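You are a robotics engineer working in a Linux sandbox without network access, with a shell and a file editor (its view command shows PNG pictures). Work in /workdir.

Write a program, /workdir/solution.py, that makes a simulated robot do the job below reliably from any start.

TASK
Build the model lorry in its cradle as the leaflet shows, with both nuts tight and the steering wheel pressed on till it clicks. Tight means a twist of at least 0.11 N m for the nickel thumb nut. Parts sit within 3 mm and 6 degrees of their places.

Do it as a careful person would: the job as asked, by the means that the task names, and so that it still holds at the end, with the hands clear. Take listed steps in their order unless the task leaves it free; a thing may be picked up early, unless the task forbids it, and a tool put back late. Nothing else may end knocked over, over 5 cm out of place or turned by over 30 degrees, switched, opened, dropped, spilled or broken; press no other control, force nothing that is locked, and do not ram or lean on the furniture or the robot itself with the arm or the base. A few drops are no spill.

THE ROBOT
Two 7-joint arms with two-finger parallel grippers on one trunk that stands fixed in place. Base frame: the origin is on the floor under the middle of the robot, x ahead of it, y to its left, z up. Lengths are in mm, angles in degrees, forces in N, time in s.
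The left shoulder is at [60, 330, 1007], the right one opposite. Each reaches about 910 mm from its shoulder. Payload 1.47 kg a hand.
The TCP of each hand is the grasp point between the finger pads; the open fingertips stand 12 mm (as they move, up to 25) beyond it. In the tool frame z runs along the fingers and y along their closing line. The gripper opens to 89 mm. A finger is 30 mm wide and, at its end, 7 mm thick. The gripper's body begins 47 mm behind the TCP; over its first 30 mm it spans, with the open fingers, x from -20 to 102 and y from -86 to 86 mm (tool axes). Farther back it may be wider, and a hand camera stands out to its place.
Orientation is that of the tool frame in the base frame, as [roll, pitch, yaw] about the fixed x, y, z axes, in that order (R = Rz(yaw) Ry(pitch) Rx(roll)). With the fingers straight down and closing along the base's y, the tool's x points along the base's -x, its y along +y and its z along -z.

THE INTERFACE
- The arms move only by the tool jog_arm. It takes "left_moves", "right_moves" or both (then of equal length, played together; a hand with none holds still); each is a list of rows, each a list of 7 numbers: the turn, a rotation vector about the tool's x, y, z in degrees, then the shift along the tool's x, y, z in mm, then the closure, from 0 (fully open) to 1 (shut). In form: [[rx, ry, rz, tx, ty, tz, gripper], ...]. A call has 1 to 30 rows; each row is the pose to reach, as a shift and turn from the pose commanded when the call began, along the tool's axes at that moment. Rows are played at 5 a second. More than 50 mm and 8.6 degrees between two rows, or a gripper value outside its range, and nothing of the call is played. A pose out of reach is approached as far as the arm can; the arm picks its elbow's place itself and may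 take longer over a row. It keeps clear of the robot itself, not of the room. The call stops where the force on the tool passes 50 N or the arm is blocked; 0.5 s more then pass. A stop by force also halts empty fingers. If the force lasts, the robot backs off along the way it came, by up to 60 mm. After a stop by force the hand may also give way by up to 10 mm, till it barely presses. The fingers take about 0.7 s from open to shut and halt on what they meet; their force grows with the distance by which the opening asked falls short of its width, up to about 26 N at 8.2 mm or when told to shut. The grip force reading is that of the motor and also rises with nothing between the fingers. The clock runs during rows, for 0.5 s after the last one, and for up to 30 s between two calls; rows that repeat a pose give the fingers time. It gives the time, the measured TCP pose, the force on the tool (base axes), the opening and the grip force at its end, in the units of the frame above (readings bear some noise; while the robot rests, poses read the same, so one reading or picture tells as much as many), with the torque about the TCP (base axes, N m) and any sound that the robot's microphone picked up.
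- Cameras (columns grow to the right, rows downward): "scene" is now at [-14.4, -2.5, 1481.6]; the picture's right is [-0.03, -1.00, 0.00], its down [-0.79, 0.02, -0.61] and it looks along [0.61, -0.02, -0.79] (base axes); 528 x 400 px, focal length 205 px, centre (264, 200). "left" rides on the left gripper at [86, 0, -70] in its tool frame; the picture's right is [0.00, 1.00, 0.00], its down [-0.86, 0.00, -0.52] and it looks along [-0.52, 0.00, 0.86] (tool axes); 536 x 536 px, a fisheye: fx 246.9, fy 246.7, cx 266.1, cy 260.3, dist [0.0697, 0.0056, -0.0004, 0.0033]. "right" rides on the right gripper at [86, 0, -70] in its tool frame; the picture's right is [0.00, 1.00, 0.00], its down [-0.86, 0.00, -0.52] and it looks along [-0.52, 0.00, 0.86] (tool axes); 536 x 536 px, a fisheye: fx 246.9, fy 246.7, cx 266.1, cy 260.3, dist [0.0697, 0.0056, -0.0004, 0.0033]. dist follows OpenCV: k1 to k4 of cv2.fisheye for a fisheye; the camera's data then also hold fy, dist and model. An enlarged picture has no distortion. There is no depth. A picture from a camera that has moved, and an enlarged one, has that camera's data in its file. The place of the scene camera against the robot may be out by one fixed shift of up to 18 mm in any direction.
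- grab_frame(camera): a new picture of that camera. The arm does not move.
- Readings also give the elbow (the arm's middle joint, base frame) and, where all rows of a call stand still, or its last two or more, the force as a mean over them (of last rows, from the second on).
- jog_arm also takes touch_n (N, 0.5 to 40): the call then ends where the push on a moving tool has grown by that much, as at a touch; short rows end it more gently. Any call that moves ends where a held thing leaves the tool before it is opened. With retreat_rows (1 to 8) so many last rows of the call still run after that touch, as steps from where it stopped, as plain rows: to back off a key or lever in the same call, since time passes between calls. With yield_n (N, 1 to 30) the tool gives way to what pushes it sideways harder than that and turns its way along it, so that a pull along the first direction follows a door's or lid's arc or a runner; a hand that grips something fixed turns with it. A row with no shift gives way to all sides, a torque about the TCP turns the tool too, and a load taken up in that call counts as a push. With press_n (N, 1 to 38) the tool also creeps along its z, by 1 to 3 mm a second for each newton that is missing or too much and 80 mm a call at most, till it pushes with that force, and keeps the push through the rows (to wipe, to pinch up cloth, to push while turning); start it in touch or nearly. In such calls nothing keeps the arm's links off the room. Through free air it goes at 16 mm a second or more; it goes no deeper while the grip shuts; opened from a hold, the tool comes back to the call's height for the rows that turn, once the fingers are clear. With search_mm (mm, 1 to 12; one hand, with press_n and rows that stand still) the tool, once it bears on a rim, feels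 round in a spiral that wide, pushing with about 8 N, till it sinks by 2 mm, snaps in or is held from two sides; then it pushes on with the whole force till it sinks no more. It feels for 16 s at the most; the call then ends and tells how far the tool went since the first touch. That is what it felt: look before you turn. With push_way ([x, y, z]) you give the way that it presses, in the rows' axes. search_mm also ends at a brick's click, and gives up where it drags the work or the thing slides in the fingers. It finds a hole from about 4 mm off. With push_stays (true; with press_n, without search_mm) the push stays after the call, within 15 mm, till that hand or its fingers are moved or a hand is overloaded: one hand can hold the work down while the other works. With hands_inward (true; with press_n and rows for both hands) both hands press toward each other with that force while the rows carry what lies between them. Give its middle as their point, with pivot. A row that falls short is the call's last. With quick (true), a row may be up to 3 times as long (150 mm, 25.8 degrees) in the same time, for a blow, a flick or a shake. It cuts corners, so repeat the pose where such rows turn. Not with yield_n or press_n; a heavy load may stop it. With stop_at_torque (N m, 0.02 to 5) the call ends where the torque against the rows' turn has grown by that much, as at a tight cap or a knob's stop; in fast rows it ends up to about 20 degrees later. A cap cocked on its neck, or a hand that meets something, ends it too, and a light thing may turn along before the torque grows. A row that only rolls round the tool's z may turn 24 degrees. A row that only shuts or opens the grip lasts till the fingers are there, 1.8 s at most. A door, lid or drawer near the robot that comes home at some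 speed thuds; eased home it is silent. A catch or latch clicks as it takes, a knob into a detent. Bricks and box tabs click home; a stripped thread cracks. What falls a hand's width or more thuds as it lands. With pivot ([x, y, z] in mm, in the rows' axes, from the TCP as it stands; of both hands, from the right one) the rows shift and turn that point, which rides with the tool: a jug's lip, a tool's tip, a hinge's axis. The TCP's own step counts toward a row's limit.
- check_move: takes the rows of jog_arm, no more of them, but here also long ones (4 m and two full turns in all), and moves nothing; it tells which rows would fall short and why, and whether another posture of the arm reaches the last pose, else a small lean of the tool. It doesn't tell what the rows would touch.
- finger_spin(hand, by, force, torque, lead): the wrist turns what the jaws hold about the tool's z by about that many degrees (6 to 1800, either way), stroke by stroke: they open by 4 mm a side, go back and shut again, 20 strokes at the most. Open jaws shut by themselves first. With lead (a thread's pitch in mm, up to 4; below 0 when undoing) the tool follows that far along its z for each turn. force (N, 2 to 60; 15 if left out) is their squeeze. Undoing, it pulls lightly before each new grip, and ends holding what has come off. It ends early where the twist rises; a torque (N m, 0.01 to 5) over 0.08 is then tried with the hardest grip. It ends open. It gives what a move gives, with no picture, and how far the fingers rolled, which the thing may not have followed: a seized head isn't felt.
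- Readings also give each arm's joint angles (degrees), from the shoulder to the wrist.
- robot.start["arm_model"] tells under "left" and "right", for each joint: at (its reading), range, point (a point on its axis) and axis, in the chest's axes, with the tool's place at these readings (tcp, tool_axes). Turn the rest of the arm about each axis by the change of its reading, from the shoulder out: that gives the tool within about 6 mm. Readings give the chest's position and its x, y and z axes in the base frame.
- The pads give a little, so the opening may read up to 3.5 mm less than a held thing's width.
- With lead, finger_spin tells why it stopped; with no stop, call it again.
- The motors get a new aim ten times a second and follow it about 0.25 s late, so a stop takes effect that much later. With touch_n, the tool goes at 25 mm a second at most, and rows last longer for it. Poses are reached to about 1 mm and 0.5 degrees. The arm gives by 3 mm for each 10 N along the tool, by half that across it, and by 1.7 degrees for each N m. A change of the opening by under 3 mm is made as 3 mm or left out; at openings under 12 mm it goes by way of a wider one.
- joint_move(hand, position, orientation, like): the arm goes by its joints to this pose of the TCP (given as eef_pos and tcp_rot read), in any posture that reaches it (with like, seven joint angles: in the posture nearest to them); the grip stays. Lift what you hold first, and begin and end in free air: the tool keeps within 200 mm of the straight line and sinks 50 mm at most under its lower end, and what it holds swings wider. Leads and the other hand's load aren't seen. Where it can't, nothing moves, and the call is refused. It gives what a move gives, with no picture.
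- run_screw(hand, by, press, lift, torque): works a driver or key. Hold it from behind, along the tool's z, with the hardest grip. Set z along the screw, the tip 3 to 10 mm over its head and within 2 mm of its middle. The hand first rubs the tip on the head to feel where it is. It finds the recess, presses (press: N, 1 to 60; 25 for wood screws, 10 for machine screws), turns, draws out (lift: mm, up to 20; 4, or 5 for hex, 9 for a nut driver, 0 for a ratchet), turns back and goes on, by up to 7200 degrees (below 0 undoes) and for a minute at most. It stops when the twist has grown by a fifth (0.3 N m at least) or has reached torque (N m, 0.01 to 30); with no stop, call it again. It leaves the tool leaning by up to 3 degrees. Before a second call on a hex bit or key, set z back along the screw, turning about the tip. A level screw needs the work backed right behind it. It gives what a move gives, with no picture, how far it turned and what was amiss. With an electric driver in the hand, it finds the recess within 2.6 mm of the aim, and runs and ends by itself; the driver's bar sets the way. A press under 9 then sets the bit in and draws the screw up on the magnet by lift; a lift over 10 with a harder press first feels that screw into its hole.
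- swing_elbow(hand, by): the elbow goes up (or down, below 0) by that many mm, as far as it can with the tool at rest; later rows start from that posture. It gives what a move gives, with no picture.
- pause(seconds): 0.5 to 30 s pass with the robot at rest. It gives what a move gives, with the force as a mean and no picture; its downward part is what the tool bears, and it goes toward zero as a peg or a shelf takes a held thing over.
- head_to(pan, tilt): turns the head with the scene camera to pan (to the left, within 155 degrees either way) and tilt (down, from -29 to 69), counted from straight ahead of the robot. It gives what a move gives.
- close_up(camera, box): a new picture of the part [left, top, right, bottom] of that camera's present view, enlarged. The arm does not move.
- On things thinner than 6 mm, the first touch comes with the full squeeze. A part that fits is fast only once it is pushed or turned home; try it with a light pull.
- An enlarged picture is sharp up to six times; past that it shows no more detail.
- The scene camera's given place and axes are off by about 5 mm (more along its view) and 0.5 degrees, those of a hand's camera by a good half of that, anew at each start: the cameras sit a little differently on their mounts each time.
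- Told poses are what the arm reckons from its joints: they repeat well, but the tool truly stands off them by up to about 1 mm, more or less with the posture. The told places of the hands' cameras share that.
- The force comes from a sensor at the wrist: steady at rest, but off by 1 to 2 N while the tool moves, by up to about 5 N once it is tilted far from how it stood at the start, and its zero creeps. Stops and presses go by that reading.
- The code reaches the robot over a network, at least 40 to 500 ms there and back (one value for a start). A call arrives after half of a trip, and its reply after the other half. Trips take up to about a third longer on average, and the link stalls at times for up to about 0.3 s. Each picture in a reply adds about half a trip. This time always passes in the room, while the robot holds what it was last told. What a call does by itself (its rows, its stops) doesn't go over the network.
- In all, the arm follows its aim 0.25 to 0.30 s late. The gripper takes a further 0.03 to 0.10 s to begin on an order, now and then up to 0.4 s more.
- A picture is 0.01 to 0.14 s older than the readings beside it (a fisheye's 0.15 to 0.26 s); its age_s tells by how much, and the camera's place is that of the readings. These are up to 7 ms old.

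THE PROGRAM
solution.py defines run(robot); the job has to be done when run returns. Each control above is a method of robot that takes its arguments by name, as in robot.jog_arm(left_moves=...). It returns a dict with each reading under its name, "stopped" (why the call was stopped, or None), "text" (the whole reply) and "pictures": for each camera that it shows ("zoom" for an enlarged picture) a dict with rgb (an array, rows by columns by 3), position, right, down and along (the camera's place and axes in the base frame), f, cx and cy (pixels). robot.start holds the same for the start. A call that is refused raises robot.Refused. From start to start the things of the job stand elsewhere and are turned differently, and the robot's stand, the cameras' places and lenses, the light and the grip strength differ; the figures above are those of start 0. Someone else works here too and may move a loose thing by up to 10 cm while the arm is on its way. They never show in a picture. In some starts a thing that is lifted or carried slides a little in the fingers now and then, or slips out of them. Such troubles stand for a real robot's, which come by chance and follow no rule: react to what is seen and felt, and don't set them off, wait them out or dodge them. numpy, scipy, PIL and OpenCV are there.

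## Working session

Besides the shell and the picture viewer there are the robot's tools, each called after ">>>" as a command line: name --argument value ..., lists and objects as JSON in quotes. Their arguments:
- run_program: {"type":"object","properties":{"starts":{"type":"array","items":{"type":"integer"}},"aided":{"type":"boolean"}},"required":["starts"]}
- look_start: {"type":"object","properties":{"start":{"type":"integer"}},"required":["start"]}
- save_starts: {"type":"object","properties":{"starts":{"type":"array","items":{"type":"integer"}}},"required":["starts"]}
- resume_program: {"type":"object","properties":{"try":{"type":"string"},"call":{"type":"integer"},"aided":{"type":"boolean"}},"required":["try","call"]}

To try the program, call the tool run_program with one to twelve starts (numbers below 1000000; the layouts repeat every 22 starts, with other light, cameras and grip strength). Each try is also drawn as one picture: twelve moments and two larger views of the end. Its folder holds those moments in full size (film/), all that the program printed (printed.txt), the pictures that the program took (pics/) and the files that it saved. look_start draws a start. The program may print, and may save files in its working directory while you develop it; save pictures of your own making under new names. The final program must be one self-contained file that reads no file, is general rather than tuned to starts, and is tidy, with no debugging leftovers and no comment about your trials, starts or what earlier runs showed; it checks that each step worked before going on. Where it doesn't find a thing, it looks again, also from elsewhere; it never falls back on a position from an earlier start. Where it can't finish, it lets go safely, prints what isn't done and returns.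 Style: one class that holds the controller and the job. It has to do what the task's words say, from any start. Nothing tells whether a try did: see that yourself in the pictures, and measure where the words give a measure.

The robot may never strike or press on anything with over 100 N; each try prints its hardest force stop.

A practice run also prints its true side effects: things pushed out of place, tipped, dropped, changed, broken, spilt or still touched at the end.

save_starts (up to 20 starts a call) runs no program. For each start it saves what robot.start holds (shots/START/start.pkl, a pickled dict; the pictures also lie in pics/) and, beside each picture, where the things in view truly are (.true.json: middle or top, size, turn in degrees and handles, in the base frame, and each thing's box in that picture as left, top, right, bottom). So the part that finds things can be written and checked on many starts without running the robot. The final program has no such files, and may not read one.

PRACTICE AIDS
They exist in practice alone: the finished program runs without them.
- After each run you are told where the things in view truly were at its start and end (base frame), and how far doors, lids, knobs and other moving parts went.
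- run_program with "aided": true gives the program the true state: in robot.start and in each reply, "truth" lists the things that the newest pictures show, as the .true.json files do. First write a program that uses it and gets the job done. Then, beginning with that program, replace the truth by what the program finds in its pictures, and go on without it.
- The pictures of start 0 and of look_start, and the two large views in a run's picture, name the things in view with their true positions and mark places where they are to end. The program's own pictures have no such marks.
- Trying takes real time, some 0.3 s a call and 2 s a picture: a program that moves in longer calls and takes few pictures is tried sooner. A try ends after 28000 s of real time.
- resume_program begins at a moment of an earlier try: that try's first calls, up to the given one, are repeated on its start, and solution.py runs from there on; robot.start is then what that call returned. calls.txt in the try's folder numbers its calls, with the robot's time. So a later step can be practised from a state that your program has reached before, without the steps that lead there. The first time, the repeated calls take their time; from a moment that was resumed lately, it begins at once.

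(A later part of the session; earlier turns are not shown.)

```bash
cd /workdir && cat src/7_job.py
```

```text
    # ------------------------------------------------------------ planning

    def plan(self, thing, goals, start=None):
        """The best hand and hold to bring a thing from where it is (or from start) to one of the goals, or None."""
        kind, start = thing.kind, thing.pose if start is None else start
        if kind.holds is None:
            kind.holds = [holds for frame, width in kind.pinches for holds in holds_of(kind, frame, width)]
        around, own = np.vstack([self.cloud(thing), self.others]), thinned(kind.shape.cloud, kind.middle)
        ends = (start @ kind.alike, combined(np.array(goals), kind.alike))
        clouds = [thinned(around[around[:, 2] > moved(T, own)[:, 2].min() - 25], moved(T, kind.middle))
                  for T in (start, np.mean(goals, axis=0))]
        tilts = [[tilt_of(-poses[:, :3, :3] @ holds.turn[:3, 2]) for poses in ends] for holds in kind.holds]
        bounds = [holds.costs.min() + (source.min() + target.min()) / 12 for holds, (source, target) in zip(kind.holds, tilts)]
        best = None
        for number, hand in itertools.product(np.argsort(bounds), HANDS):
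            limit = 30 if best is None else best.cost - 0.05
            usable = [np.flatnonzero(tilt < min(MOST_TILT, tilt.min() + 35)) for tilt in tilts[number]]
            if bounds[number] >= limit or not all(map(len, usable)):
                continue
            found = self.best_hold(hand, kind.holds[number], [poses[i] for poses, i in zip(ends, usable)], [*clouds, own], limit)
            if found is not None:
                best, (goal, turn) = found, divmod(usable[1][found.target], len(kind.alike))
                vars(best).update(thing=thing, goals=goals, goal=goal, turn=kind.alike[turn])
        LOG('plan', kind.name, best and (best.hand, 'c%.1f w%d' % (best.cost, best.width), 'tip', moved(best.grip, (0, 0, tip_of(best.width))), angles_of(best.source @ best.grip), angles_of(goals[best.goal] @ best.turn @ best.grip), 'goal %d room %.1f' % (best.goal, best.room)))
        return best

    def best_hold(self, hand, holds, ends, clouds, limit):
        """Of holds that point one way, the best under a limit of cost for one of the poses at each end, or None."""
        width, grips = holds.width, np.repeat([holds.turn], len(holds.places), axis=0)
        grips[:, :3, 3] = holds.places
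        if any(stretch_of(self.shoulder[hand], poses @ grips[0]).min() > 720 for poses in ends):
            return None
        boxes, sides = hand_boxes(width, opening_for(width)), []
        for poses, cloud in zip(ends, clouds):
            tools = poses @ grips[:, None]
            room = np.minimum(3 * (lowest_of(tools, boxes) - self.level) - 1.5, 20)
            sides.append((tools, strain_of(self.shoulder[hand], tools), room, boxes, cloud))
        tools, strains = sides[0][:2]
        strains += abs(wrap(heading(tools[..., :3, 0]) - heading(self.tool(hand)[:3, 0]))) / 300
        for failed in self.failed_holds:
            strains += 2.0 * (np.linalg.norm((tools - failed) @ (20, 0, 20, 1), axis=-1) < 12)
        sides.append((grips[:, None], 0, np.full((len(grips), 1), 3.5), hand_boxes(*[opening_for(width)] * 2), clouds[2]))
        found = cheapest(holds.costs + 0.5 * (hand != self.busy_hand), sides, limit)
        if found is None:
            return None
        cost, hold, (source, target, _) = found
        return SimpleNamespace(cost=cost, hand=hand, width=width, grip=grips[hold], source=ends[0][source], target=target,
                               room=clearance(tools[hold, source], boxes, clouds[0]))

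    def free_spots(self, thing, near):
        """Places of the table with room for the thing, the handiest first."""
        room = cKDTree(np.vstack([self.cloud(thing), self.others])[:, :2]).query(self.free_top[:, :2])[0] - thing.kind.size / 2
        reach = np.linalg.norm(self.free_top[:, :2] - self.shoulder[self.nearest_hand(near)][:2], axis=1)
        costs = np.linalg.norm(self.free_top - near, axis=1) + abs(reach - 500) - 4 * np.minimum(room, 65)
        spots = []
        for spot in self.free_top[np.argsort(costs)][room[np.argsort(costs)] > min(15, room.max() - 15)]:
            if len(spots) < 6 and all(np.linalg.norm(spot - other) > 70 for other in spots):
                spots.append(spot)
        return spots

    def plan_removal(self, thing, ways, spots):
        """A plan to put the thing on one of the spots, tilted in one of the ways and headed anyhow, or None."""
        kind = thing.kind
        for spot in spots:
            places = [flat(*spot - np.r_[moved(T, kind.middle)[:2], moved(T, kind.shape.corners)[:, 2].min() - 4]) @ T
                      for T in combined(turns(UP, range(0, 360, 45)), ways)]
            plan = self.plan(thing, places)
            if plan is not None:
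                return plan
        return None

    def plan_stopover(self, thing, goals):
        """A plan to put the thing on a free spot, or None.

        It is to stand there so that another hold takes it to one of the goals, or else to be more upright than it is,
        or at least to lie in the open.
        """
        kind, spots = thing.kind, self.free_spots(thing, (thing.pose[:3, 3] + goals[0][:3, 3]) / 2)
        for spot in spots * (kind not in BOARDS):
            stands = [flat(*spot, yaw) for yaw in np.arange(0, 1 if kind.spin is UP else kind.period, 45)]
            if self.plan(thing, stands) is not None:
                onward = [self.plan(thing, goals, T) for T in stands]
                least = min((plan.cost for plan in onward if plan), default=0)
                stands = [T for T, plan in zip(stands, onward) if plan and plan.cost < least + 2]
                plan = self.plan(thing, stands) if stands else None
                if plan is not None:
                    return plan
        for tilt in np.arange(20, (tilt_of(thing.pose[:3, 2]) - 24) * (kind not in BOARDS), 14):
            ways = np.concatenate([turns(axis, (tilt, -tilt)) for axis in (AHEAD, LEFT)])[:1 if kind.spin is UP else 4]
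            plan = self.plan_removal(thing, ways, spots[:2])
            if plan is not None:
                return plan
        return self.plan_removal(thing, thing.pose[None], [spot for spot in spots if gap_between(flat(*spot), thing.pose)[0] > 50])

    # ------------------------------------------------------------ looking closely

    def screens(self, near, *without):
        """The things round a pose that may hide what is being fitted."""
        return [(thing.kind.shape, thing.pose) for thing in self.things
                if not any(thing is other for other in (self.held, *without)) and gap_between(thing.pose, near)[0] < 180]

    def portrait(self, hand, thing):
        return self.picture(hand, moved(thing.pose, thing.kind.middle), min(thing.kind.size + 35, 190))

    def refit(self, thing, view):
        """Correct the place and heading of a loose thing; tells whether it is seen well enough for that."""
        kind, screens = thing.kind, self.screens(thing.pose, thing)
        view = weighed(view, kind, [other for other in self.things if other is not thing])
        upright = tilt_of(thing.pose[:3, 2]) < 1
        turn, fits = 0 if upright and kind.spin is UP else 6, []
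        places = (thing.pose, outline_match(view, view.evidence, kind.shape, thing.pose, 22)[1])
        guesses = [search(kind.shape, T @ flat(yaw=way), [view], (6, 6, 0, 0, 0, turn), screens, 0.8)[0]
                   for T in places for way in (HALF_TURN if upright and kind.period == 360 else (0,))]
        for T in (thing.pose, *guesses):
            T, _ = refine(kind.shape, T, [view], (2, 2, 0.3, 0, 0, turn / 2), screens, 0.35)
            T, score = refine(kind.shape, T, [view], (1, 1, 0.3, 0, 0, turn / 4), screens, 0.15)
            fits.append((T, score * (outline_match(view, view.evidence, kind.shape, T, 0)[0] + 0.3)))
        T, score = max(fits, key=lambda fit: fit[1])
        SHOW('refit ' + kind.name, view, [(kind.shape, T)], [f[1] for f in fits], T[:3, 3] - thing.pose[:3, 3], wrap(yaw_of(T) - yaw_of(thing.pose)))
        seen = score > (0.42 if thing.untouched and kind not in BOARDS else 0.24)
        if seen:
            thing.pose = T
        return seen

    def look_in_hand(self, hand, view=None, doubt=False):
        """Correct where the held thing sits in the fingers, in case it has slid; tells whether it is seen there."""
        thing = self.held
        thing.pose = self.tool(hand) @ inverse(thing.grip)
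        if view is None or thing.kind.size < 35:
            view = self.portrait(hand, thing)
        close, shape, before = seen_from(view, view.tool), thing.kind.shape, inverse(thing.grip)

        def fit(reaches, play):
            T = before
            for reach in reaches:
                T, _ = search(shape, T, [close], reach, pitch=0.2 + reach[0] / 12)
            for grain in (0.2, 0.12):
                T, score = refine(shape, T, [close], (max(play, 0.5), 0.3, play, 0.05, play, 0.05), grain=grain)
            return T, score

        T, score = fit([], 0.25)
        other, other_score = fit([(9, 0, 9, 0, 14, 0), (3, 0, 3, 0, 6, 0)], 2)
        slid = other_score > score + (0.07 if doubt else 0.1) and apparent_gap(shape, before, other, close) > 0.9
        LOG('   apparent', round(apparent_gap(shape, before, other, close), 2), 'SLID' * int(slid))
        SHOW('hand ' + thing.kind.name, close, [(shape, other if slid else T)], [score, other_score], ((other if slid else T) - before)[:3, 3], turn_of((other if slid else T) @ thing.grip))
        if slid:
            T, score = other, other_score
        if score > 0.25:
            thing.grip, thing.pose = inverse(T), view.tool @ T
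        return score > 0.25

    def guides_of(self, step):
        return [thing for kind in step.guides for thing in self.of_kind(kind) if thing.done or kind in (CRADLE, HOLDER)]

    def seat_pose(self, step, seat):
        return self.guides_of(step)[0].pose @ seat

    def look_at_lorry(self, step, views):
        """Correct the pose of the step's guides and of all that is built on them."""
        guides = self.guides_of(step)
        frame = guides[0].pose
        shape = merged([(thing.kind.shape, inverse(frame) @ thing.pose) for thing in guides])
        screens = self.screens(frame, *guides)
        T, _ = search(shape, frame, views, (3, 3, 1, 0, 0, 2), screens)
        T, _ = refine(shape, T, views, (1.5, 1.5, 1, 0, 0, 1), screens, 0.2)
        T, score = refine(shape, T, views, (1, 1, 0.5, 0.1, 0.1, 0.5), screens, 0.12)
        SHOW('lorry', views[-1], [(shape, T)], score, (T - frame)[:3, 3], turn_of(T @ inverse(frame)), screens=screens)
        if score > 0.25:
            shift = flat(*T[:3, 3], yaw_of(T)) @ inverse(frame)
            for thing in self.things:
                if thing is guides[0] or (thing.seat is not None and RANK[thing.kind.name] > RANK[guides[0].kind.name]):
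                    thing.pose = shift @ thing.pose

    def fit_on_seat(self, thing, goal, views):
        """Fit a thing at or a little over a goal; gives its pose and the score."""
        shape, screens, fits = thing.kind.shape, self.screens(goal, thing), []
        for guess in (goal, thing.pose, flat(z=3) @ goal, flat(z=6) @ goal):
            T, _ = refine(shape, guess, views, (1.5, 1.5, 1.5, 1.5, 1.5, 1.5), screens, 0.3)
            fits.append(refine(shape, T, views, (1, 1, 1, 1, 1, 1), screens, 0.15))
        T, score = max(fits[0], *((T, score - 0.03) for T, score in fits[1:]), key=lambda fit: fit[1])
        SHOW('placed ' + thing.kind.name, views[-1], [(shape, T)], [f[1] for f in fits], screens=screens)
        return T, score

    def seen_on_seat(self, step, thing, seat, hand, height=0.0):
        """Look, in doubt from three places, whether a thing is on its seat or that high over it; None if it is not seen."""
        start, wide, close = self.tool(hand), [], []
        for side in (0, 55, -55):
            if side:
                self.travel(hand, self.raised_clear(hand, start @ flat(-20, side)))
            wide.append(self.picture(hand, moved(thing.pose, thing.kind.middle), 150))
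            close.append(self.portrait(hand, thing) if thing.kind.size < 35 else wide[-1])
            self.look_at_lorry(step, wide)
            goal = flat(z=height) @ self.seat_pose(step, seat)
            T, score = self.fit_on_seat(thing, goal, close)
            if score > SEEN and sits(thing.kind, T, goal):
                thing.pose = T
                return True
        if score < SEEN:
            return None
        thing.pose = T
        return False

    def settle(self, step, thing, seat):
        """Note that a thing is on its seat, and done unless it has to be fastened."""
        thing.pose = flat(*thing.pose[:2, 3], self.seat_pose(step, seat)[2, 3], yaw_of(thing.pose))
        thing.seat, thing.done = seat, not step.rest

    def inspect(self, steps):
        """Look whether the things of the steps that are not fastened still sit on their seats."""
        for step in steps:
            for thing in self.of_kind(step.kind):
                if thing.done and not step.rest:
                    hand, middle = self.nearest_hand(thing.pose[:3, 3]), moved(thing.pose, thing.kind.middle)
                    self.travel(hand, self.raised_clear(hand, tool_pose(middle + 75 * UP, self.bearing(hand, middle))))
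                    if not self.seen_on_seat(step, thing, thing.seat, hand):
                        self.forget(thing)
                        raise Setback("the %s has been knocked off its seat" % thing.kind.name)

    # ------------------------------------------------------------ picking and placing

    def approach(self, plan):
        """Look at the plan's thing from close by; gives the plan for the thing as it is seen there."""
        thing = plan.thing
        for _ in range(3):
            hand, aim = plan.hand, plan.source @ plan.grip
            post, opening = flat(*45 * way_out(aim)) @ aim, min(max(plan.width + 24, 50), FULL_OPENING)
            if plan.width < 3:
                aside = np.sign(aim[:3, 1] @ (self.shoulder[hand] - aim[:3, 3]))
                post, opening = flat(z=25) @ aim @ flat(-20, 60 * aside), opening_for(plan.width)
            self.travel(hand, self.raised_clear(hand, post, opening), opening)
            if not self.refit(thing, self.portrait(hand, thing)):
                with_holder = self.in_holder(thing) and thing.untouched
                self.forget(thing, *filter(self.in_holder, self.things * with_holder), *self.of_kind(HOLDER) * with_holder)
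                raise Setback("the %s is not where it was" % thing.kind.name)
            plan = self.plan(thing, plan.goals)
            if plan is None:
                raise Setback("no hold suits the " + thing.kind.name)
            if plan.hand == hand and np.less(gap_between(aim, plan.source @ plan.grip), (25, 25)).all():
                break
        return plan

    def pick(self, plan):
        """Take the plan's thing; gives the plan as it was carried out."""
< truncated lines 245-305 >
... untried:
                break
            self.play(hand, [flat(*np.subtract(untried[0], here), 1 + max(push, 0) / 2.5) @ self.tool(hand)] * 2)
            here = untried[0]
            LOG('side', here, round(left, 1))
        return left

    def release(self, hand, clear, wider=0):
        """Open the jaws a little, or as much wider as there is room for, and draw the hand up."""
        thing, tool, opening = self.held, self.tool(hand), opening_for(self.width(hand))
        thing.pose, self.held = tool @ inverse(thing.grip), None
        for extra in range(wider, 0, -6):
            boxes = hand_boxes(opening, opening + extra)
            if lowest_of(tool, boxes) > min(self.level + 1, lowest_of(tool, hand_boxes(opening, opening))) - 0.3 \
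                    and clearance(tool, boxes, np.vstack([self.cloud(thing), self.others])) > 3:
                opening += extra
                break
        self.set_jaws(hand, opening)
        self.follow(hand, [flat(*clear * way_out(tool)) @ self.tool(hand)])

    def set_down(self, hand, place, height=18):
        """Put the held thing on the table, by touch from a height. Unless it stands upright then, it has to be found anew."""
        thing = self.held
        self.travel(hand, flat(z=height) @ place @ thing.grip)
        self.descend(hand, (place @ thing.grip)[2, 3] - 14, self.load(hand))
        self.release(hand, 35, 24)
        if tilt_of(thing.pose[:3, 2]) < 3 and abs(thing.pose[2, 3] - self.level) < 3 and thing.kind not in BOARDS:
            thing.pose = flat(*thing.pose[:2, 3], self.level, yaw_of(thing.pose))
        else:
            self.forget(thing)

    def put_aside(self, hand):
        """Put the held thing down on a free spot, tilted as it is."""
        thing, tool = self.held, self.tool(hand)
        tools = []
        for spot in self.free_spots(thing, tool[:3, 3]):
            swung = flat(yaw=self.bearing(hand, spot) - self.bearing(hand, tool[:3, 3])) @ tool
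            place = swung @ inverse(thing.grip)
            lowest = min(moved(place, thing.kind.shape.corners)[:, 2].min(), lowest_of(swung, self.bulk(hand, 0)[:-1]))
            tools.append(flat(*spot - np.r_[moved(place, thing.kind.middle)[:2], lowest]) @ swung)
        tool = min(tools, key=lambda tool: strain_of(self.shoulder[hand], tool) > 9)
        self.set_down(hand, self.within_reach(hand, tool) @ inverse(thing.grip), 18 + thing.kind.size / 4)

    def insert(self, step, plan, seat, doubt):
        """Bring the held thing over its seat by sight and lower it there; gives the way that is left."""
        hand, thing = plan.hand, self.held

        def aim(height):
            return flat(z=height) @ self.seat_pose(step, seat) @ plan.turn @ thing.grip

        def look():
            views.append(self.picture(hand, moved(flat(z=step.entry / 2) @ self.seat_pose(step, seat), thing.kind.middle), 160))
            if not self.look_in_hand(hand, views[-1], doubt=doubt):
                raise Setback("the %s is not seen in the fingers" % thing.kind.name)
            views[-1].screens.append((thing.kind.shape, thing.pose))
            self.look_at_lorry(step, views)
            LOG('error', (aim(0) - views[-1].tool)[:2, 3], turn_of(aim(0) @ inverse(views[-1].tool)))

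        views = []
        back = -45 * flat(yaw=yaw_of(aim(0)))[:3, 0]
        self.travel(hand, self.raised_clear(hand, flat(*back) @ aim(step.entry + 5)))
        look()
        self.travel(hand, aim(step.entry + 5))
        for _ in range(3):
            look()
            self.follow(hand, [aim(step.entry + 3)])
            if np.less(gap_between(aim(step.entry + 4), views[-1].tool), (3.5, 2)).all():
                break
        if abs(aim(0) - self.tool(hand))[:2, 3].max() > 0.6:
            self.follow(hand, [aim(step.entry + 3)])
        LOG('hover', (aim(0) - self.tool(hand))[:2, 3], turn_of(aim(0) @ inverse(self.tool(hand))))
        CHECK(locals())
        left = self.lower(hand, aim(step.rest + 0.3))
        LOG('down', round(left, 1), (self.tool(hand) - aim(0))[:3, 3])
        return left

    def fit_in(self, step, plan, seat):
        """Get the held thing onto its seat, or at least well into what guides it there."""
        for attempt in range(3):
            left = self.insert(step, plan, seat, attempt > 0)
            if left < 2 or (attempt == 2 and left < min(step.entry - 4, 7)):
                return
            self.follow(plan.hand, [flat(z=step.entry + 5) @ self.tool(plan.hand)])
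        raise Setback("the %s does not go onto its seat" % plan.thing.kind.name)

    def place(self, step, plan, seat):
        hand, thing = plan.hand, self.held
        self.fit_in(step, plan, seat)
        self.release(hand, step.entry + 15)
        seen = self.seen_on_seat(step, thing, seat, hand, step.rest)
        if seen is None:
            self.forget(thing)
        if not seen:
            raise Setback("the %s is not home" % thing.kind.name)
        self.settle(step, thing, seat)

    def stand_in_holder(self, board):
        """Stand a board in a free slot of the holder, upright or else on its end; tells whether there was a way to."""
        if not self.of_kind(HOLDER):
            self.look_for(HOLDER)
        holder, length = self.of_kind(HOLDER)[0], board.kind.shape.corners[:, 0].max()
        others = np.vstack([moved(thing.pose, thing.kind.shape.cloud) for thing in self.things if thing is not board and thing is not holder])
        slots = [flat(0, y, 4) for _, y in BOARDS_IN_HOLDER
                 if np.linalg.norm(others - moved(holder.pose, (0, y, 12)), axis=1).min() > 12]
        ways = [np.eye(4), pose((-14, 0, length), 90 * LEFT)]
        standing = abs(board.pose[2, 1]) < 0.2 and self.in_holder(board)
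        for way in ways[:2 - standing]:
            step = make_step(board.kind, (HOLDER,), [slot @ way for slot in slots], 8)
            plan = self.plan(board, [self.seat_pose(step, seat) for seat in step.seats])
            if plan is not None:
                plan = self.pick(plan)
                self.fit_in(step, plan, step.seats[plan.goal])
                self.release(plan.hand, 40)
                self.forget(board)
                return True
        return False

    # ------------------------------------------------------------ fastening

    def press_on(self, step, wheel):
        """Press the steering wheel that stands on its column down with the fingertips till it clicks."""
        hand = self.nearest_hand(wheel.pose[:3, 3])
        bearing = self.bearing(hand, wheel.pose[:3, 3])
        yaw = bearing + wrap(yaw_of(self.cradle.pose) + 90 - bearing, 180)

        def aim(height):
            return tool_pose(moved(self.seat_pose(step, wheel.seat), (0, 0, 9 + tip_of(7) + height)), yaw)

        self.travel(hand, aim(25), 7)
        self.look_at_lorry(step, [self.picture(hand, wheel.pose[:3, 3], 150)])
        self.follow(hand, [aim(9)], touch_n=3)
        touched, clicked = not self.follow(hand, [aim(-2)], step=1, touch_n=2), False
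        LOG('touch', (self.tool(hand) - aim(0))[:3, 3])
        for force in (16, 24, 32):
            if touched and not clicked:
                self.play(hand, [self.tool(hand)] * 10, press_n=force)
                LOG('press', force, self.readings.get("heard"), (self.tool(hand) - aim(0))[:3, 3])
                clicked = "snap" in self.readings["heard"]
        self.follow(hand, [flat(z=20) @ self.tool(hand), aim(30)])
        self.set_jaws(hand, 30)
        if clicked:
            self.look_at_lorry(step, [self.picture(hand, wheel.pose[:3, 3], 150)])
        elif not (touched and self.seen_on_seat(step, wheel, wheel.seat, hand, -1)):
            self.forget(wheel)
            raise Setback("the steering wheel does not click home")
        wheel.done = True

    def roll(self, hand, angle, opening, step=22.0, sink=0, **options):
        """Set the jaws, then turn the hand about its own axis; tells whether it went all the way."""
        self.opening[hand] = opening
        rows = [[0, 0, float(turn), 0, 0, sink * (turn != 0), 1 - opening / FULL_OPENING]
                for turn in np.linspace(0, angle, int(abs(angle) / step) + 2).tolist()]
        return not self.call("jog_arm", **{hand + "_moves": rows}, **options)["stopped"]

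    def screw_down(self, step, nut):
        """Run a nut that stands on its stud down stroke by stroke, and turn it on till it resists a test twist."""
        hand = min(HANDS, key=lambda hand: stretch_of(self.shoulder[hand], tool_pose(nut.pose[:3, 3], 0)))

        def aim(height, yaw):
            return tool_pose(self.seat_pose(step, nut.seat)[:3, 3] + (tip_of(20) + height) * UP, yaw)

        def stroke(angle, height, **options):
            self.roll(hand, -140 - SENSE[hand] * self.readings[hand + "_joint angles"][6], 25)
            self.follow(hand, [aim(floor + height, yaw_of(self.tool(hand)))])
            return self.roll(hand, angle, 0, **options)

        yaw = self.bearing(hand, nut.pose[:3, 3]) + 130
        self.travel(hand, aim(27, yaw), 26)
        self.look_at_lorry(step, [self.picture(hand, nut.pose[:3, 3], 150)])
        self.follow(hand, [aim(22, yaw)])
        if not self.follow(hand, [aim(3, yaw)], step=3, touch_n=3):
            raise Setback("the fingers met something beside a nut")
        self.follow(hand, [aim(-2, yaw)], step=1, touch_n=2)
        floor, tight = (self.tool(hand) - aim(0, yaw))[2, 3], False
        LOG('floor', floor)
        self.follow(hand, [aim(floor + 2, yaw)])
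        for _ in range(14):
            if not stroke(280, 2, sink=1, stop_at_torque=0.06):
                stroke(60, 1, step=3, stop_at_torque=FIRM_TWIST)
                tight = not stroke(45, 1, step=3, stop_at_torque=TEST_TWIST)
            if tight or self.width(hand) < 15:
                break
        self.set_jaws(hand, 25)
        self.follow(hand, [flat(z=25) @ self.tool(hand)])
        seen = self.seen_on_seat(step, nut, nut.seat, hand, 0 if tight else step.rest - 3)
        if tight and seen is not False:
            self.settle(step, nut, nut.seat)
            nut.done = True
        elif not tight and not seen:
            nut.seat = None
            if seen is None:
                self.forget(nut)
            raise Setback("a nut does not take the thread")

    # ------------------------------------------------------------ the job

    def retrieve(self, step, seats):
        """Find a missing thing of a step. It may have fallen onto its seat, or have knocked something off."""
        thing, number = self.look_for(step.kind), RANK[step.kind.name]
        for seat in seats:
            if sits(step.kind, thing.pose, flat(z=step.rest) @ self.seat_pose(step, seat)):
                return self.settle(step, thing, seat)
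        return self.inspect(LEAFLET[max(number - 2, 0):number])

    def carry_out(self, plan, thing):
        """Take a thing to the free spot that a plan names."""
        if plan is None:
            self.forget(thing)
            raise Setback("no hold suits the " + thing.kind.name)
        plan = self.pick(plan)
        self.set_down(plan.hand, plan.goals[plan.goal] @ plan.turn)

    def advance(self):
        """Do the next thing that the leaflet needs."""
        step = next(step for step in LEAFLET if self.undone(step))
        kind = step.kind
        if self.held is not None:
            return self.put_aside(self.busy_hand)
        for thing in self.things:
            if thing.seat is not None and not thing.done:
                return (self.screw_down if kind is NUT else self.press_on)(step, thing)
            if thing.seat is None and thing.kind is not kind and not thing.untouched and overlap(thing, self.cradle) > 0.3:
                spots = self.free_spots(thing, thing.pose[:3, 3])
                return self.carry_out(self.plan_removal(thing, thing.pose[None], spots), thing)
        loose = [thing for thing in self.of_kind(kind) if thing.seat is None]
        seats = [seat for seat in step.seats if not any(seat is thing.seat for thing in self.things)]
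        goals = [self.seat_pose(step, seat) for seat in seats]
        if kind in BOARDS and not loose and self.missing(HOLDER) and self.searches % 3 < 2:
            return self.look_for(HOLDER)
        if self.missing(kind) and (self.last_seen is not None or not loose):
            return self.retrieve(step, seats)
        strays = [thing for thing in loose if not thing.untouched] or loose
        plans = list(filter(None, (self.plan(thing, goals) for thing in strays)))
        if plans:
            plan = self.pick(min(plans, key=lambda plan: plan.cost))
            return self.place(step, plan, seats[plan.goal])
        if kind in BOARDS and self.stand_in_holder(strays[0]):
            return None
        return self.carry_out(self.plan_stopover(strays[0], goals), strays[0])

    def recover(self):
        """After a setback: put down what is still held, and get the hand up."""
        hand = self.busy_hand
        for _ in range(3 * (hand is not None)):
            try:
                self.follow(hand, [self.within_reach(hand, flat(z=30) @ self.tool(hand))])
                if self.held is not None:
                    self.put_aside(hand)
                return
            except Setback as setback:
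                print("Setback: %s." % setback)
                LOG('SETBACK', setback)

    def undone(self, step):
        return len(step.seats) - sum(thing.done for thing in self.of_kind(step.kind))

    def persist(self, action, finished, tries):
        """Repeat an action till it is finished, recovering from setbacks."""
        for _ in range(tries):
            if finished():
                return
            CHECK()
            try:
                action()
            except Setback as setback:
                print("Setback: %s." % setback)
                LOG('SETBACK', setback)
                self.recover()
        if not finished():
            raise Setback("too many setbacks")

    def build(self):
        self.persist(self.survey, lambda: len(self.free_top), 3)
        for number, step in enumerate(LEAFLET, 1):
            self.persist(self.advance, lambda: not any(map(self.undone, LEAFLET[:number])), 8 * len(step.seats) + 16)

    def withdraw(self):
        """Let go of what is held, and take the hands away."""
        try:
            self.recover()
            if self.busy_hand is not None:
                self.park(self.busy_hand)
        except Setback as setback:
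            print("The hands could not be cleared: %s." % setback)

    def run(self):
        try:
            self.build()
        except Setback as setback:
            print("Giving up: %s." % setback)
        self.withdraw()
        left = ["%d x %s" % (self.undone(step), step.kind.name) for step in LEAFLET if self.undone(step)]
        print("Not done: %s." % ", ".join(left) if left else "The lorry is built.")
        LOG('FINISHED', left)


def run(robot):
    LorryBuilder(robot).run()
```

```bash
cd /workdir && sed -n 244,308p src/7_job.py
```

```text
        """Take the plan's thing; gives the plan as it was carried out."""
        if plan.hand == self.busy_hand and abs(self.winding(plan.hand)) > 100:
            self.unwind(plan.hand)
        plan = self.approach(plan)
        thing, hand, aim = plan.thing, plan.hand, plan.source @ plan.grip
        lowest, way = lowest_of(aim, hand_boxes(plan.width, plan.width)), way_out(aim)
        lift = min(moved(thing.pose, thing.kind.shape.corners)[:, 2].max() + 8 - lowest, 45)
        opening = min(opening_for(plan.width) + np.clip(plan.room - 3, 0, 6), FULL_OPENING)
        self.travel(hand, flat(*lift * way) @ aim, opening)
        thing.untouched, self.likely_poses = False, [thing.pose, *plan.goals]
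        arrived = self.follow(hand, [flat(*6 * way) @ aim], touch_n=3)
        if arrived and moved(thing.pose, thing.kind.shape.corners)[:, 2].max() < self.level + 4:
            self.follow(hand, [flat(z=-5) @ aim], step=1, touch_n=1.5)
        elif arrived:
            self.follow(hand, [aim], step=3, touch_n=3)
        arrived = gap_between(aim, self.tool(hand))[0] < 3
        if arrived:
            self.set_jaws(hand, 0)
        if not arrived or not max(plan.width - 4, 0.7) < self.width(hand) < plan.width + 2.5:
            self.set_jaws(hand, opening)
            self.follow(hand, [flat(*lift * way) @ aim])
            self.failed_holds.append(aim)
            self.forget(thing)
            raise Setback("the fingers %s the %s" % ("missed" if arrived else "met something beside", thing.kind.name))
        shift = (inverse(self.tool(hand)) @ plan.source - inverse(plan.grip))[:3, 3]
        LOG('grasp', shift, turn_of(inverse(self.tool(hand)) @ plan.source @ plan.grip), self.width(hand))
        thing.grip, thing.width, self.held = plan.grip @ flat(-shift[0], 0, -shift[2]), plan.width, thing
        return plan

    def load(self, hand):
        """The upward force and the tilting torque on a hand at rest."""
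        return np.r_[self.readings[hand + "_force"][2], self.readings[hand + "_ft_torque"][:2]]

    def descend(self, hand, height, unloaded):
        """Go straight down to a height, easing past light catches; gives the way that is left and the push there."""
        push = 0
        for turn in range(24):
            tool = self.tool(hand)
            if tool[2, 3] < height + 0.6:
                break
            if turn % 4 == 0:
                self.follow(hand, [flat(z=height - tool[2, 3]) @ tool], step=1, touch_n=2)
                continue
            self.play(hand, [flat(z=-1) @ tool] * 3)
            push, *torque = self.load(hand) - unloaded
            LOG('step', round(self.tool(hand)[2, 3] - height, 1), round(push, 1), np.round(torque, 2))
            if push > 3 or np.linalg.norm(torque) > 0.13:
                break
        return self.tool(hand)[2, 3] - height, push

    def lower(self, hand, goal):
        """Feel the way down to a pose, trying a step to each side where it catches; gives the way that is left."""
        unloaded, offset = self.load(hand), (goal - self.tool(hand))[:2, 3]
        sides = sorted(itertools.product(range(-2, 3), repeat=2), key=lambda side: np.linalg.norm(side - offset))
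        here, tried, least = (0, 0), [], np.inf
        for _ in range(16):
            left, push = self.descend(hand, goal[2, 3], unloaded)
            if left < least - 0.7:
                least, tried = left, []
            tried.append(here)
            untried = [side for side in sides[:4 if least < 2 else 7] if side not in tried]
            if left < 0.9 or not untried:
                break
            self.play(hand, [flat(*np.subtract(untried[0], here), 1 + max(push, 0) / 2.5) @ self.tool(hand)] * 2)
            here = untried[0]
```

```bash
cd /workdir && cat src/6_survey.py && cat src/2_parts.py
```

```text
    # ------------------------------------------------------------ getting to know the place

    def nearest_hand(self, point):
        return min(HANDS, key=lambda hand: np.linalg.norm(point - self.shoulder[hand]))

    def find_cradle(self):
        views = list(self.lens.values())
        height = min(self.tool(hand)[2, 3] for hand in HANDS)
        for turn in (0, 30, -25):
            if turn:
                for hand in HANDS:
                    bearing = heading(np.array([500, 0]) - self.shoulder[hand][:2]) + turn
                    place = self.shoulder[hand] + flat(yaw=bearing)[:3, 0] * 350
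                    self.follow(hand, self.sweep(hand, self.tool(hand), tool_pose((*place[:2], height + 70), bearing, 25)))
                views = [self.picture(hand) for hand in HANDS]
            T, score = self.fit_cradle(spot_cradle(views, height), views)
            LOG('cradle', T[:3, 3], yaw_of(T), score)
            if score > 0.2:
                self.cradle = make_thing(CRADLE, T)
                self.things = [self.cradle]
                return
        raise Setback("the cradle was not found")

    def fit_cradle(self, guess, views):
        """The cradle's pose and score, trying it both ways round."""
        fits = []
        for way in (guess, guess @ flat(yaw=180)):
            T, _ = search(CRADLE.shape, way, views, (10, 10, 10, 0, 0, 4), pitch=2)
            fits.append(refine(CRADLE.shape, T, views, (5, 5, 5, 0, 0, 3), grain=0.5))
        return max(fits, key=lambda fit: fit[1])

    def overlook(self, hand, point, height=350):
        """Put the hand's camera high over a point of the table."""
        bearing = self.bearing(hand, point)
        place = np.r_[point[:2], self.level + height] - 65 * flat(yaw=bearing)[:3, 0]
        self.travel(hand, self.within_reach(hand, tool_pose(place, bearing, 15)))

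    def tiles(self):
        """Points of the table from above which the whole work place is seen."""
        frame = self.cradle.pose @ flat(yaw=180 * (self.cradle.pose[:2, 1] @ self.cradle.pose[:2, 3] > 0))
        return moved(frame, [(245, 70, 10), (245, -210, 10), (-15, -150, 10), (-15, 80, 10), (-275, -130, 10), (-275, 100, 10)])

    def survey(self):
        """Look over the table, calibrate both cameras and list what there is."""
        if self.cradle is None:
            self.find_cradle()
        for hand in HANDS:
            self.follow(hand, [flat(z=max(self.level + 360 - self.tool(hand)[2, 3], 0)) @ self.tool(hand)])
            self.park(hand)
        self.mount_error = {hand: np.eye(4) for hand in HANDS}
        first = self.nearest_hand(self.cradle.pose[:3, 3])
        order = sorted(HANDS, key=lambda hand: hand == first)
        views = []
        for hand in order:
            for point in self.tiles():
                if self.nearest_hand(point) == hand:
                    self.overlook(hand, point)
                    views += [(hand, self.picture(hand)), (hand, self.picture(hand, point, 400))]
        pictures = [view for _, view in views]
        self.cradle.pose, _ = self.fit_cradle(self.cradle.pose, pictures[1::2])
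        self.others, _ = lay_of_the_table(pictures, self.things, self.cradle.pose[:3, 3])
        for hand in reversed(order):
            try:
                self.calibrate(hand)
            except Setback:
                if hand == first:
                    raise
                self.recover()
        for hand, view in views:
            view.pose = view.pose @ self.mount_error[hand]
        self.take_stock(pictures[1::2], LOOSE)
        self.others, self.free_top = lay_of_the_table(pictures, self.things, self.cradle.pose[:3, 3])
        KEEP('survey', (views, self.cradle.pose))

    def calibrate(self, hand):
        """Find how the hand's camera really sits, from the cradle seen from four sides and one touch on it."""
        middle = moved(self.cradle.pose, (0, 0, 10))
        bearing, corners, fits = self.bearing(hand, middle), box(-108, 108, -52, 52, 0, 10), []
        for roll, height, back in ((-125, 110, 60), (-40, 160, -20), (40, 110, 70), (125, 160, 0)):
            yaw = bearing + roll
            self.travel(hand, self.raised_clear(hand, tool_pose(middle + height * UP - back * flat(yaw=yaw)[:3, 0], yaw)))
            view = self.picture(hand, middle, 260)
            T, _ = search(CRADLE.shape, self.cradle.pose, [view], (12, 12, 10, 0, 0, 2), pitch=1.5)
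            for grain in (0.5, 0.25, 0.15):
                T, score = refine(CRADLE.shape, T, [view], (3, 3, 3, 1, 1, 1), grain=grain)
            SHOW('cal', view, [(CRADLE.shape, T)], score)
            if score > 0.25:
                fits.append((view.pose, moved(inverse(view.pose) @ T, corners)))
        if len(fits) < 3:
            raise Setback("the %s camera does not show the cradle well enough" % hand)
        level, above = self.level, tool_pose(middle + 42 * UP, bearing + 90)
        if stretch_of(self.shoulder[hand], above) < 640:
            self.travel(hand, flat(z=60) @ above, 0)
            if not self.follow(hand, [above], touch_n=3) or self.follow(hand, [flat(z=-35) @ above], step=1.5, touch_n=2):
                raise Setback("the cradle is not at the height where it was seen")
            level = self.tool(hand)[2, 3] - tip_of(0) - 10
            self.follow(hand, [flat(z=60) @ above], FULL_OPENING)

        def misfit(x):
            error, cradle = pose(x[:3], x[3:6]), flat(x[6], x[7], level, x[8])
            return np.r_[np.ravel([moved(camera @ error, seen) - moved(cradle, corners) for camera, seen in fits]),
                         x[:6] / (20, 20, 20, 3, 3, 3)]

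        x = least_squares(misfit, np.r_[np.zeros(6), middle[:2], yaw_of(self.cradle.pose)], loss="cauchy", f_scale=0.7).x
        LOG('cal', hand, x.round(2), level, 'rms', misfit(x)[:-6].reshape(-1, 3).std(0).round(2))
        self.mount_error[hand] = pose(x[:3], x[3:6])
        if hand == self.nearest_hand(middle):
            self.cradle.pose = flat(x[6], x[7], level, x[8])

    def of_kind(self, *kinds):
        return [thing for thing in self.things if thing.kind in kinds]

    def missing(self, kind):
        return kind.count - len(self.of_kind(kind))

    def take_stock(self, views, kinds):
        """Add what the views show of the kinds and is not listed yet."""
        found = [thing for view in views for thing in sightings(view, kinds, self.level)]
        for thing in sorted(found, key=lambda thing: -thing.score):
            if thing.score > 0.38 and self.missing(thing.kind) and all(overlap(thing, other) < 0.3 for other in self.things):
                self.things.append(thing)
                LOG('found', thing.kind.name, thing.pose[:3, 3], round(yaw_of(thing.pose), 1), round(thing.score, 2))
                if thing.kind is HOLDER:
                    self.list_boards(thing, views)

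    def list_boards(self, holder, views):
        """Find which way round the holder stands, and which of its slots are full."""
        def board(kind, T):
            return make_thing(kind, T, np.mean([refine(kind.shape, T, [view], (1.5, 1.5, 1.5, 0, 0, 1), grain=0.4)[1] for view in views]))

        views = [weighed(view, SIDE_BOARD, self.things) for view in views if shows(view, holder.pose[:3, 3], 60)]
        ways = []
        for way in holder.pose @ HOLDER.alike:
            slots = sorted((board(kind, way @ flat(0, y, 4)) for kind, y in BOARDS_IN_HOLDER), key=lambda board: -board.score)
            ways.append([board for kind in BOARDS for board in [b for b in slots if b.kind is kind][:self.missing(kind)]])
        LOG('holder ways', [np.round([b.score for b in boards], 2) for boards in ways])
        boards = max(ways, key=lambda boards: sum(board.score for board in boards))
        self.things += [board for board in boards if board.score > 0.2 or not self.searches]

    def in_holder(self, thing):
        return thing.kind in BOARDS and thing.seat is None and any(overlap(thing, holder) > 0.9 for holder in self.of_kind(HOLDER))

    def forget(self, *things):
        """Strike things that are not where they were thought to be off the list."""
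        self.last_seen = moved(things[0].pose, things[0].kind.middle)
        self.things = [other for other in self.things if not any(other is thing for thing in things)]

    def look_round(self, point, size):
        """Pictures of a place from three sides."""
        hand = self.nearest_hand(point)
        bearing, distance = self.bearing(hand, point), np.linalg.norm((point - self.shoulder[hand])[:2])
        lean = pose(point, np.interp(distance, (150, 300, 660, 820), (25, 0, 0, -35)) * flat(yaw=bearing)[:3, 1])
        rolls = np.array([-115, 0, 115]) * (1 if wrap(yaw_of(self.tool(hand)) - bearing) < 0 else -1)
        views = []
        for roll in rolls + 12 * (self.searches % 3 - 1):
            tool = lean @ tool_pose(max(75, 0.8 * size - 70) * UP, bearing + roll)
            self.travel(hand, self.raised_clear(hand, tool, FULL_OPENING), FULL_OPENING)
            views.append(self.picture(hand, point, size))
        return views

    def find_near(self, kind, place):
        """Look from three sides for a thing that lies near a place, any way up; lists it and gives it, or None."""
        for _ in range(2):
            views = [weighed(view, kind, self.things) for view in self.look_round(place, kind.size + 90)]
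            KEEP('locate', (kind, views, self.things, place, (self.level, self.likely_poses)))
            thing = locate(kind, views, self.screens(flat(*place)), place, self.level, self.likely_poses)
            SHOW('locate ' + kind.name, views, [(kind.shape, thing.pose)], thing.score, moved(thing.pose, kind.middle), tilt_of(thing.pose[:3, 2]))
            looked_at, place = place, moved(thing.pose, kind.middle)
            if not LOCATED / 2 < thing.score < 1.5 * LOCATED or np.linalg.norm(place - looked_at) < 30:
                break
        if thing.score < LOCATED:
            return None
        self.things.append(thing)
        self.last_seen, thing.untouched = None, False
        distance = cKDTree(moved(thing.pose, kind.shape.cloud)[:, :2]).query(self.others[:, :2])[0]
        self.others = self.others[distance > 20]
        if kind is HOLDER:
            self.list_boards(thing, views)
        return thing

    def look_for(self, kind):
        """Search for a missing thing: where it was last seen, then all over the table."""
        self.searches += 1
        start = self.cradle.pose[:3, 3] if self.last_seen is None else np.r_[self.last_seen[:2], self.level]
        shift, tried = flat(yaw=137 * self.searches)[:3, 0] * 30, []
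        for point in [start, *sorted(self.tiles() + shift, key=lambda tile: np.linalg.norm(tile - start))]:
            hand = self.nearest_hand(point)
            self.overlook(hand, point, 260 if point is start else 320)
            view = weighed(self.picture(hand, point, 380), kind, self.things)
            leads = leads_in(view, kind, self.free_top, self.others[:0 if self.last_seen is None else None])
            SHOW('search ' + kind.name, view, [], leads)
            for lead in leads + [start + 20 * UP] * (point is start and self.last_seen is not None):
                if all(np.linalg.norm(lead - other) > 25 for other in tried):
                    tried.append(lead)
                    thing = self.find_near(kind, lead)
                    if thing is not None:
                        return thing
        self.last_seen = None
        raise Setback("a %s was not found" % kind.name)


# ---------------------------------------------------------------- the kit
# Each thing has its origin in the middle of its underside; x points to the lorry's front.

AXLES = (68, -26, -69)
STUDS = (-22, -74)
PITCH = 12.7
THREAD = 0.8


def pin(x, y, z, height, radius=2.0):
    return turned(x, y, (z, radius), (z + height - 2.2, radius), (z + height, radius - 1))


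def side_holes(places, half_width):
    return [(axes(circle(x, z, side * half_width, 2, 12), "xzy"), side * LEFT) for x, z in places for side in (-1, 1)]


def gabled(length, width, eaves, ridge_width, ridge):
    return [np.vstack([box(-length, length, -width, width, 0, eaves),
                       oblong(-length, length, -ridge_width, ridge_width, ridge)])]


def cradle_shape():
    base = np.vstack([oblong(-108, 108, -52, 52, 0, 2.5), oblong(-108, 108, -52, 52, 7.5, 2.5),
                      oblong(-105.6, 105.6, -49.6, 49.6, 10, 1.6)])
    chocks = mirrored([np.vstack([oblong(11, 20, 25, 44, 10), oblong(15, 20, 25, 44, 16)])], "x", "y")
    solids = [base, *mirrored([box(108, 123, -9, 9, 0, 4)], "x"), *(s + x * AHEAD for s in chocks for x in AXLES)]
    return make_shape(solids, marks=[(oblong(0, 44, 37, 49, 10), UP)], spacing=1.5)


def holder_shape():
    blocks = [cheek + y * LEFT for cheek in mirrored([box(-16, 16, 1.3, 4.6, 4, 11.7)], "y") for y in (-54, -18, 18, 54)]
    return make_shape([box(-54.2, 54.2, -71.8, 71.8, 0, 4), *blocks], spacing=1.5)


def wheel_set_shape():
    wheel = [turned(0, 0, (26, 16.5), (28.3, 18.85), (34.7, 18.85), (37, 16.5)), turned(0, 0, (23, 4), (26, 4))]
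    solids = [*mirrored(wheel, "z"), turned(0, 0, (-23, 2), (23, 2))]
    return make_shape([axes(solid, "xzy") + 19 * UP for solid in solids])


def chassis_shape():
    prong = np.array([(x, y, z) for x, z in ((2.4, 9), (2.4, 2.5), (4.2, 0), (8.8, 0), (12.8, 9)) for y in (20.7, 22)])
    solids = [*mirrored([box(-101, 101, 20.7, 22, 9, 23)], "y"), box(-101, 101, -20.7, 20.7, 21.7, 23),
              *(solid + x * AHEAD for solid in mirrored([prong], "x", "y") for x in AXLES),
              turned(38, 0, (23, 3.5), (45, 3.5)), pin(38, 0, 45, 9), *(pin(x, 0, 23, 19, 2.5) for x in STUDS),
              pin(60, 0, 23, 9), pin(80, 0, 23, 9), *mirrored([pin(19, 9, 23, 9), pin(95, 10, 23, 9)], "y")]
    holes = [(circle(PITCH * i, PITCH * j, z, 2, 12), normal) for z, normal in ((23, UP), (21.7, -UP))
             for i in range(-7, 8) for j in (-1, 0, 1) if j or i not in (-6, -2, 3, 5, 6)]
    return make_shape(solids, holes=holes + side_holes([(PITCH * i, 15.3) for i in range(-7, 8)], 22))


def bed_shape():
    post = [box(47.7, 55, 21.7, 29, 10, 26)]
    for inset in (0, 5):
        post += [box(43.1, 47.7, 28.5 - inset, 28.8 - inset, 10, 26), box(54.5 - inset, 54.8 - inset, 17.1, 21.7, 10, 26)]
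    holes = [(circle(PITCH * i, PITCH * j, z, 2, 12), normal) for z, normal in ((10, UP), (8.5, -UP))
             for i in range(-3, 4) for j in (-1, 1)]
    holes += [(circle(x, 0, 10, 2.7, 12), UP) for x in (-26, 26)]
    bearers = mirrored([box(18, 34, -22, 22, 0, 8.5)], "x")
    return make_shape([box(-55, 55, -29, 29, 8.5, 10), *bearers, *mirrored(post, "x", "y")], holes=holes)


def nut_shape():
    holes = [(circle(0, 0, 10, 2.75, 16), UP), (circle(0, 0, 0, 2.75, 16), -UP)]
    return make_shape([turned(0, 0, (0, 9.35), (10, 9.35))], holes=holes, spacing=0.5)


def board_shape(length, columns):
    plate = axes(np.vstack([oblong(-length, length, 0, 28, y, 1) for y in (-0.9, 0.9)]), "xzy")
    places = [(PITCH * i, 14 + PITCH * j) for i in range(-columns, columns + 1) for j in (-0.5, 0.5)]
    return make_shape([plate], holes=side_holes(places, 0.9), spacing=0.7)


def seat_shape():
    cushion = np.vstack([oblong(-6, 6, -16, 16, z, 2) for z in (0, 12.7)])
    back = np.vstack([oblong(-6, -2, -16, 16, 12.7, 1), oblong(-6, -2, -16, 16, 26, 1), oblong(-5, -3, -15, 15, 27)])
    holes = [(circle(0, y, z, 2.3, 16), normal) for y in (-9, 9) for z, normal in ((12.7, UP), (0, -UP))]
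    return make_shape([cushion, back], holes=holes, spacing=0.6)


def bonnet_shape():
    slits = [(axes(oblong(x - 0.63, x + 0.63, 7.8, 19.9, 16 * side), "xzy"), side * LEFT)
             for x in range(-12, 13, 4) for side in (-1, 1)]
    return make_shape(gabled(19, 16, 23.7, 8, 31), marks=slits, spacing=0.8)


def radiator_shape():
    slits = [(axes(oblong(y - 0.83, y + 0.83, 3.9, 25.9, 5 * side), "yzx"), side * AHEAD)
             for y in np.arange(-13.5, 14, 3) for side in (-1, 1)]
    return make_shape([*gabled(5, 18, 27.9, 9, 35), turned(0, 0, (35, 2.6), (38.2, 2.6))], marks=slits, spacing=0.8)


def steering_wheel_shape():
    solids = [turned(0, 0, (6.7, 9.43), (8.1, 9.43), (9, 8.7)), turned(0, 0, (0, 4.2), (6.7, 4.2))]
    return make_shape(solids, holes=[(circle(0, 0, 9, 7.4), UP), (circle(0, 0, 9, 2.5, 16), UP)], spacing=0.5)


def cab_shape():
    side = [box(-20, 20, 22.7, 24, 0, 32.2), box(-20, 20, 22.7, 24, 53, 58), *mirrored([box(15, 20, 22.7, 24, 32.2, 53)], "x")]
    end = [box(18.7, 20, -22.7, 22.7, 6, 39), box(18.7, 20, -22.7, 22.7, 53, 58), *mirrored([box(18.7, 20, 18, 22.7, 39, 53)], "y")]
    return make_shape(mirrored(side, "y") + mirrored(end, "x"), holes=side_holes([(PITCH * i, 16.3) for i in (-1, 0, 1)], 24))


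def roof_shape():
    lid = np.vstack([*(oblong(-22, 22, -26, 26, z, 2.1) for z in (7.85, 12.15)),
                     *(oblong(-20.2, 20.2, -24.2, 24.2, z, 0.8) for z in (6, 14))])
    plug = np.vstack([box(-18.3, 18.3, -22.3, 22.3, 3, 6), oblong(-16.5, 16.5, -20.5, 20.5, 0)])
    return make_shape([lid, plug], spacing=0.8)


def turns(axis, angles, height=0.0):
    """Poses that turn a thing about an axis through the point at that height over its origin."""
    return np.array([flat(z=height) @ pose(turn=angle * axis) @ flat(z=-height) for angle in angles])


def combined(first, second):
    return (first[:, None] @ second).reshape(-1, 4, 4)


def pinch(axis, width, height=0.0):
    """A way to hold a thing: a frame midway between two of its faces with y across them, and their distance."""
    return pose(height * UP, {"x": -90 * UP, "y": 0 * UP, "z": 90 * AHEAD}[axis]), width


def sides_of(shape):
    """The outward normals of the sides that a shape may rest on."""
    hull = ConvexHull(shape.corners)
    a, b, c = shape.corners[hull.simplices].transpose(1, 0, 2)
    normals = hull.equations[:, :3]
    areas = (normals @ normals.T > 0.9999) @ np.linalg.norm(np.cross(b - a, c - a), axis=1)
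    return normals[areas > 0.05 * areas.max()]


def make_kind(name, shape, colour, pinches=(), count=1, period=180, flip=None, spin=None):
    """period: the turn about z that leaves it as it was; flip, spin: axes about which a half turn or any turn does."""
    middle = np.array([0, 0, np.mean([shape.solids[0][:, 2].min(), shape.solids[0][:, 2].max()])])
    alike = turns(UP, np.arange(0, 360, period))
    if flip is not None:
        alike = combined(alike, turns(flip, HALF_TURN, middle[2]))
    if spin is not None:
        alike = combined(alike, turns(spin, np.arange(-75, 91, 15), middle[2]))
    return SimpleNamespace(name=name, shape=shape, colour=colour, pinches=pinches, holds=None, count=count, period=period,
                           alike=alike, spin=spin, middle=middle, sides=sides_of(shape),
                           size=np.linalg.norm(np.ptp(shape.corners, axis=0)))


HALF_TURN = (0, 180)
CRADLE = make_kind("cradle", cradle_shape(), "wood", period=360)
HOLDER = make_kind("board holder", holder_shape(), "wood")
WHEEL_SET = make_kind("wheel set", wheel_set_shape(), "black", [pinch("x", 4), pinch("x", 37.7)], 3, spin=LEFT)
CHASSIS = make_kind("chassis", chassis_shape(), "purple", [pinch("y", 44), pinch("z", 14, 16)], period=360)
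BED = make_kind("load bed", bed_shape(), "cream", [pinch("y", 58), pinch("z", 1.5, 9.25)])
NUT = make_kind("nut", nut_shape(), "nickel", [pinch("y", 19)], 2, flip=LEFT, spin=UP)
END_BOARD = make_kind("end board", board_shape(20.7, 1), "purple",
                      [pinch("y", 1.8), pinch("x", 41.4), pinch("z", 28, 14)], 2, flip=LEFT)
SIDE_BOARD = make_kind("side board", board_shape(46.6, 3), "purple", [pinch("y", 1.8), pinch("z", 28, 14)], 2, flip=LEFT)
SEAT = make_kind("seat", seat_shape(), "red", [pinch("y", 32), pinch("x", 12)], period=360)
BONNET = make_kind("bonnet", bonnet_shape(), "teal", [pinch("y", 32), pinch("x", 38)])
RADIATOR = make_kind("radiator", radiator_shape(), "brass", [pinch("y", 36), pinch("x", 10)])
STEERING_WHEEL = make_kind("steering wheel", steering_wheel_shape(), "black", [pinch("y", 19), pinch("y", 8.4)], spin=UP)
CAB = make_kind("cab", cab_shape(), "cream", [pinch("y", 48), pinch("x", 40)])
ROOF = make_kind("roof", roof_shape(), "teal", [pinch("y", 52), pinch("x", 44)])
LOOSE = (HOLDER, WHEEL_SET, CHASSIS, BED, NUT, SEAT, BONNET, RADIATOR, STEERING_WHEEL, CAB, ROOF)
BOARDS = (END_BOARD, SIDE_BOARD)
BOARDS_IN_HOLDER = ((SIDE_BOARD, -54), (SIDE_BOARD, -18), (END_BOARD, 18), (END_BOARD, 54))


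def make_step(kind, guides, seats, entry, rest=0.0):
    """seats: its places in the first guide's frame; entry, rest: how far above them it engages, and stands till fastened."""
    return SimpleNamespace(kind=kind, guides=guides, seats=seats, entry=entry, rest=rest)


FRONT = (CHASSIS, SEAT, BONNET, RADIATOR, STEERING_WHEEL)
LEAFLET = (
    make_step(WHEEL_SET, (CRADLE,), [flat(x, 0, 10) for x in AXLES], 7),
    make_step(CHASSIS, (CRADLE, WHEEL_SET), [flat(0, 0, 22)], 10),
    make_step(BED, FRONT, [flat(-48, 0, 23)], 19),
    make_step(NUT, (BED,), [flat(x, 0, 10) for x in (-26, 26)], 10, rest=5.3),
    make_step(END_BOARD, (BED,), [flat(x, 0, 10, 90) for x in (-52.15, 52.15)], 16),
    make_step(SIDE_BOARD, (BED,), [flat(0, y, 10) for y in (-26.2, 26.2)], 16),
    make_step(SEAT, FRONT, [flat(19, 0, 23)], 9),
    make_step(BONNET, FRONT, [flat(70, 0, 23)], 9),
    make_step(RADIATOR, FRONT, [flat(95, 0, 23)], 31),
    make_step(STEERING_WHEEL, FRONT, [flat(38, 0, 45)], 9, rest=2),
    make_step(CAB, FRONT, [flat(29.9, 0, 17)], 31),
    make_step(ROOF, (CAB,), [flat(0, 0, 52)], 6),
)
RANK = {kind.name: number for number, kind in enumerate((CRADLE, *(step.kind for step in LEAFLET), HOLDER))}
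```

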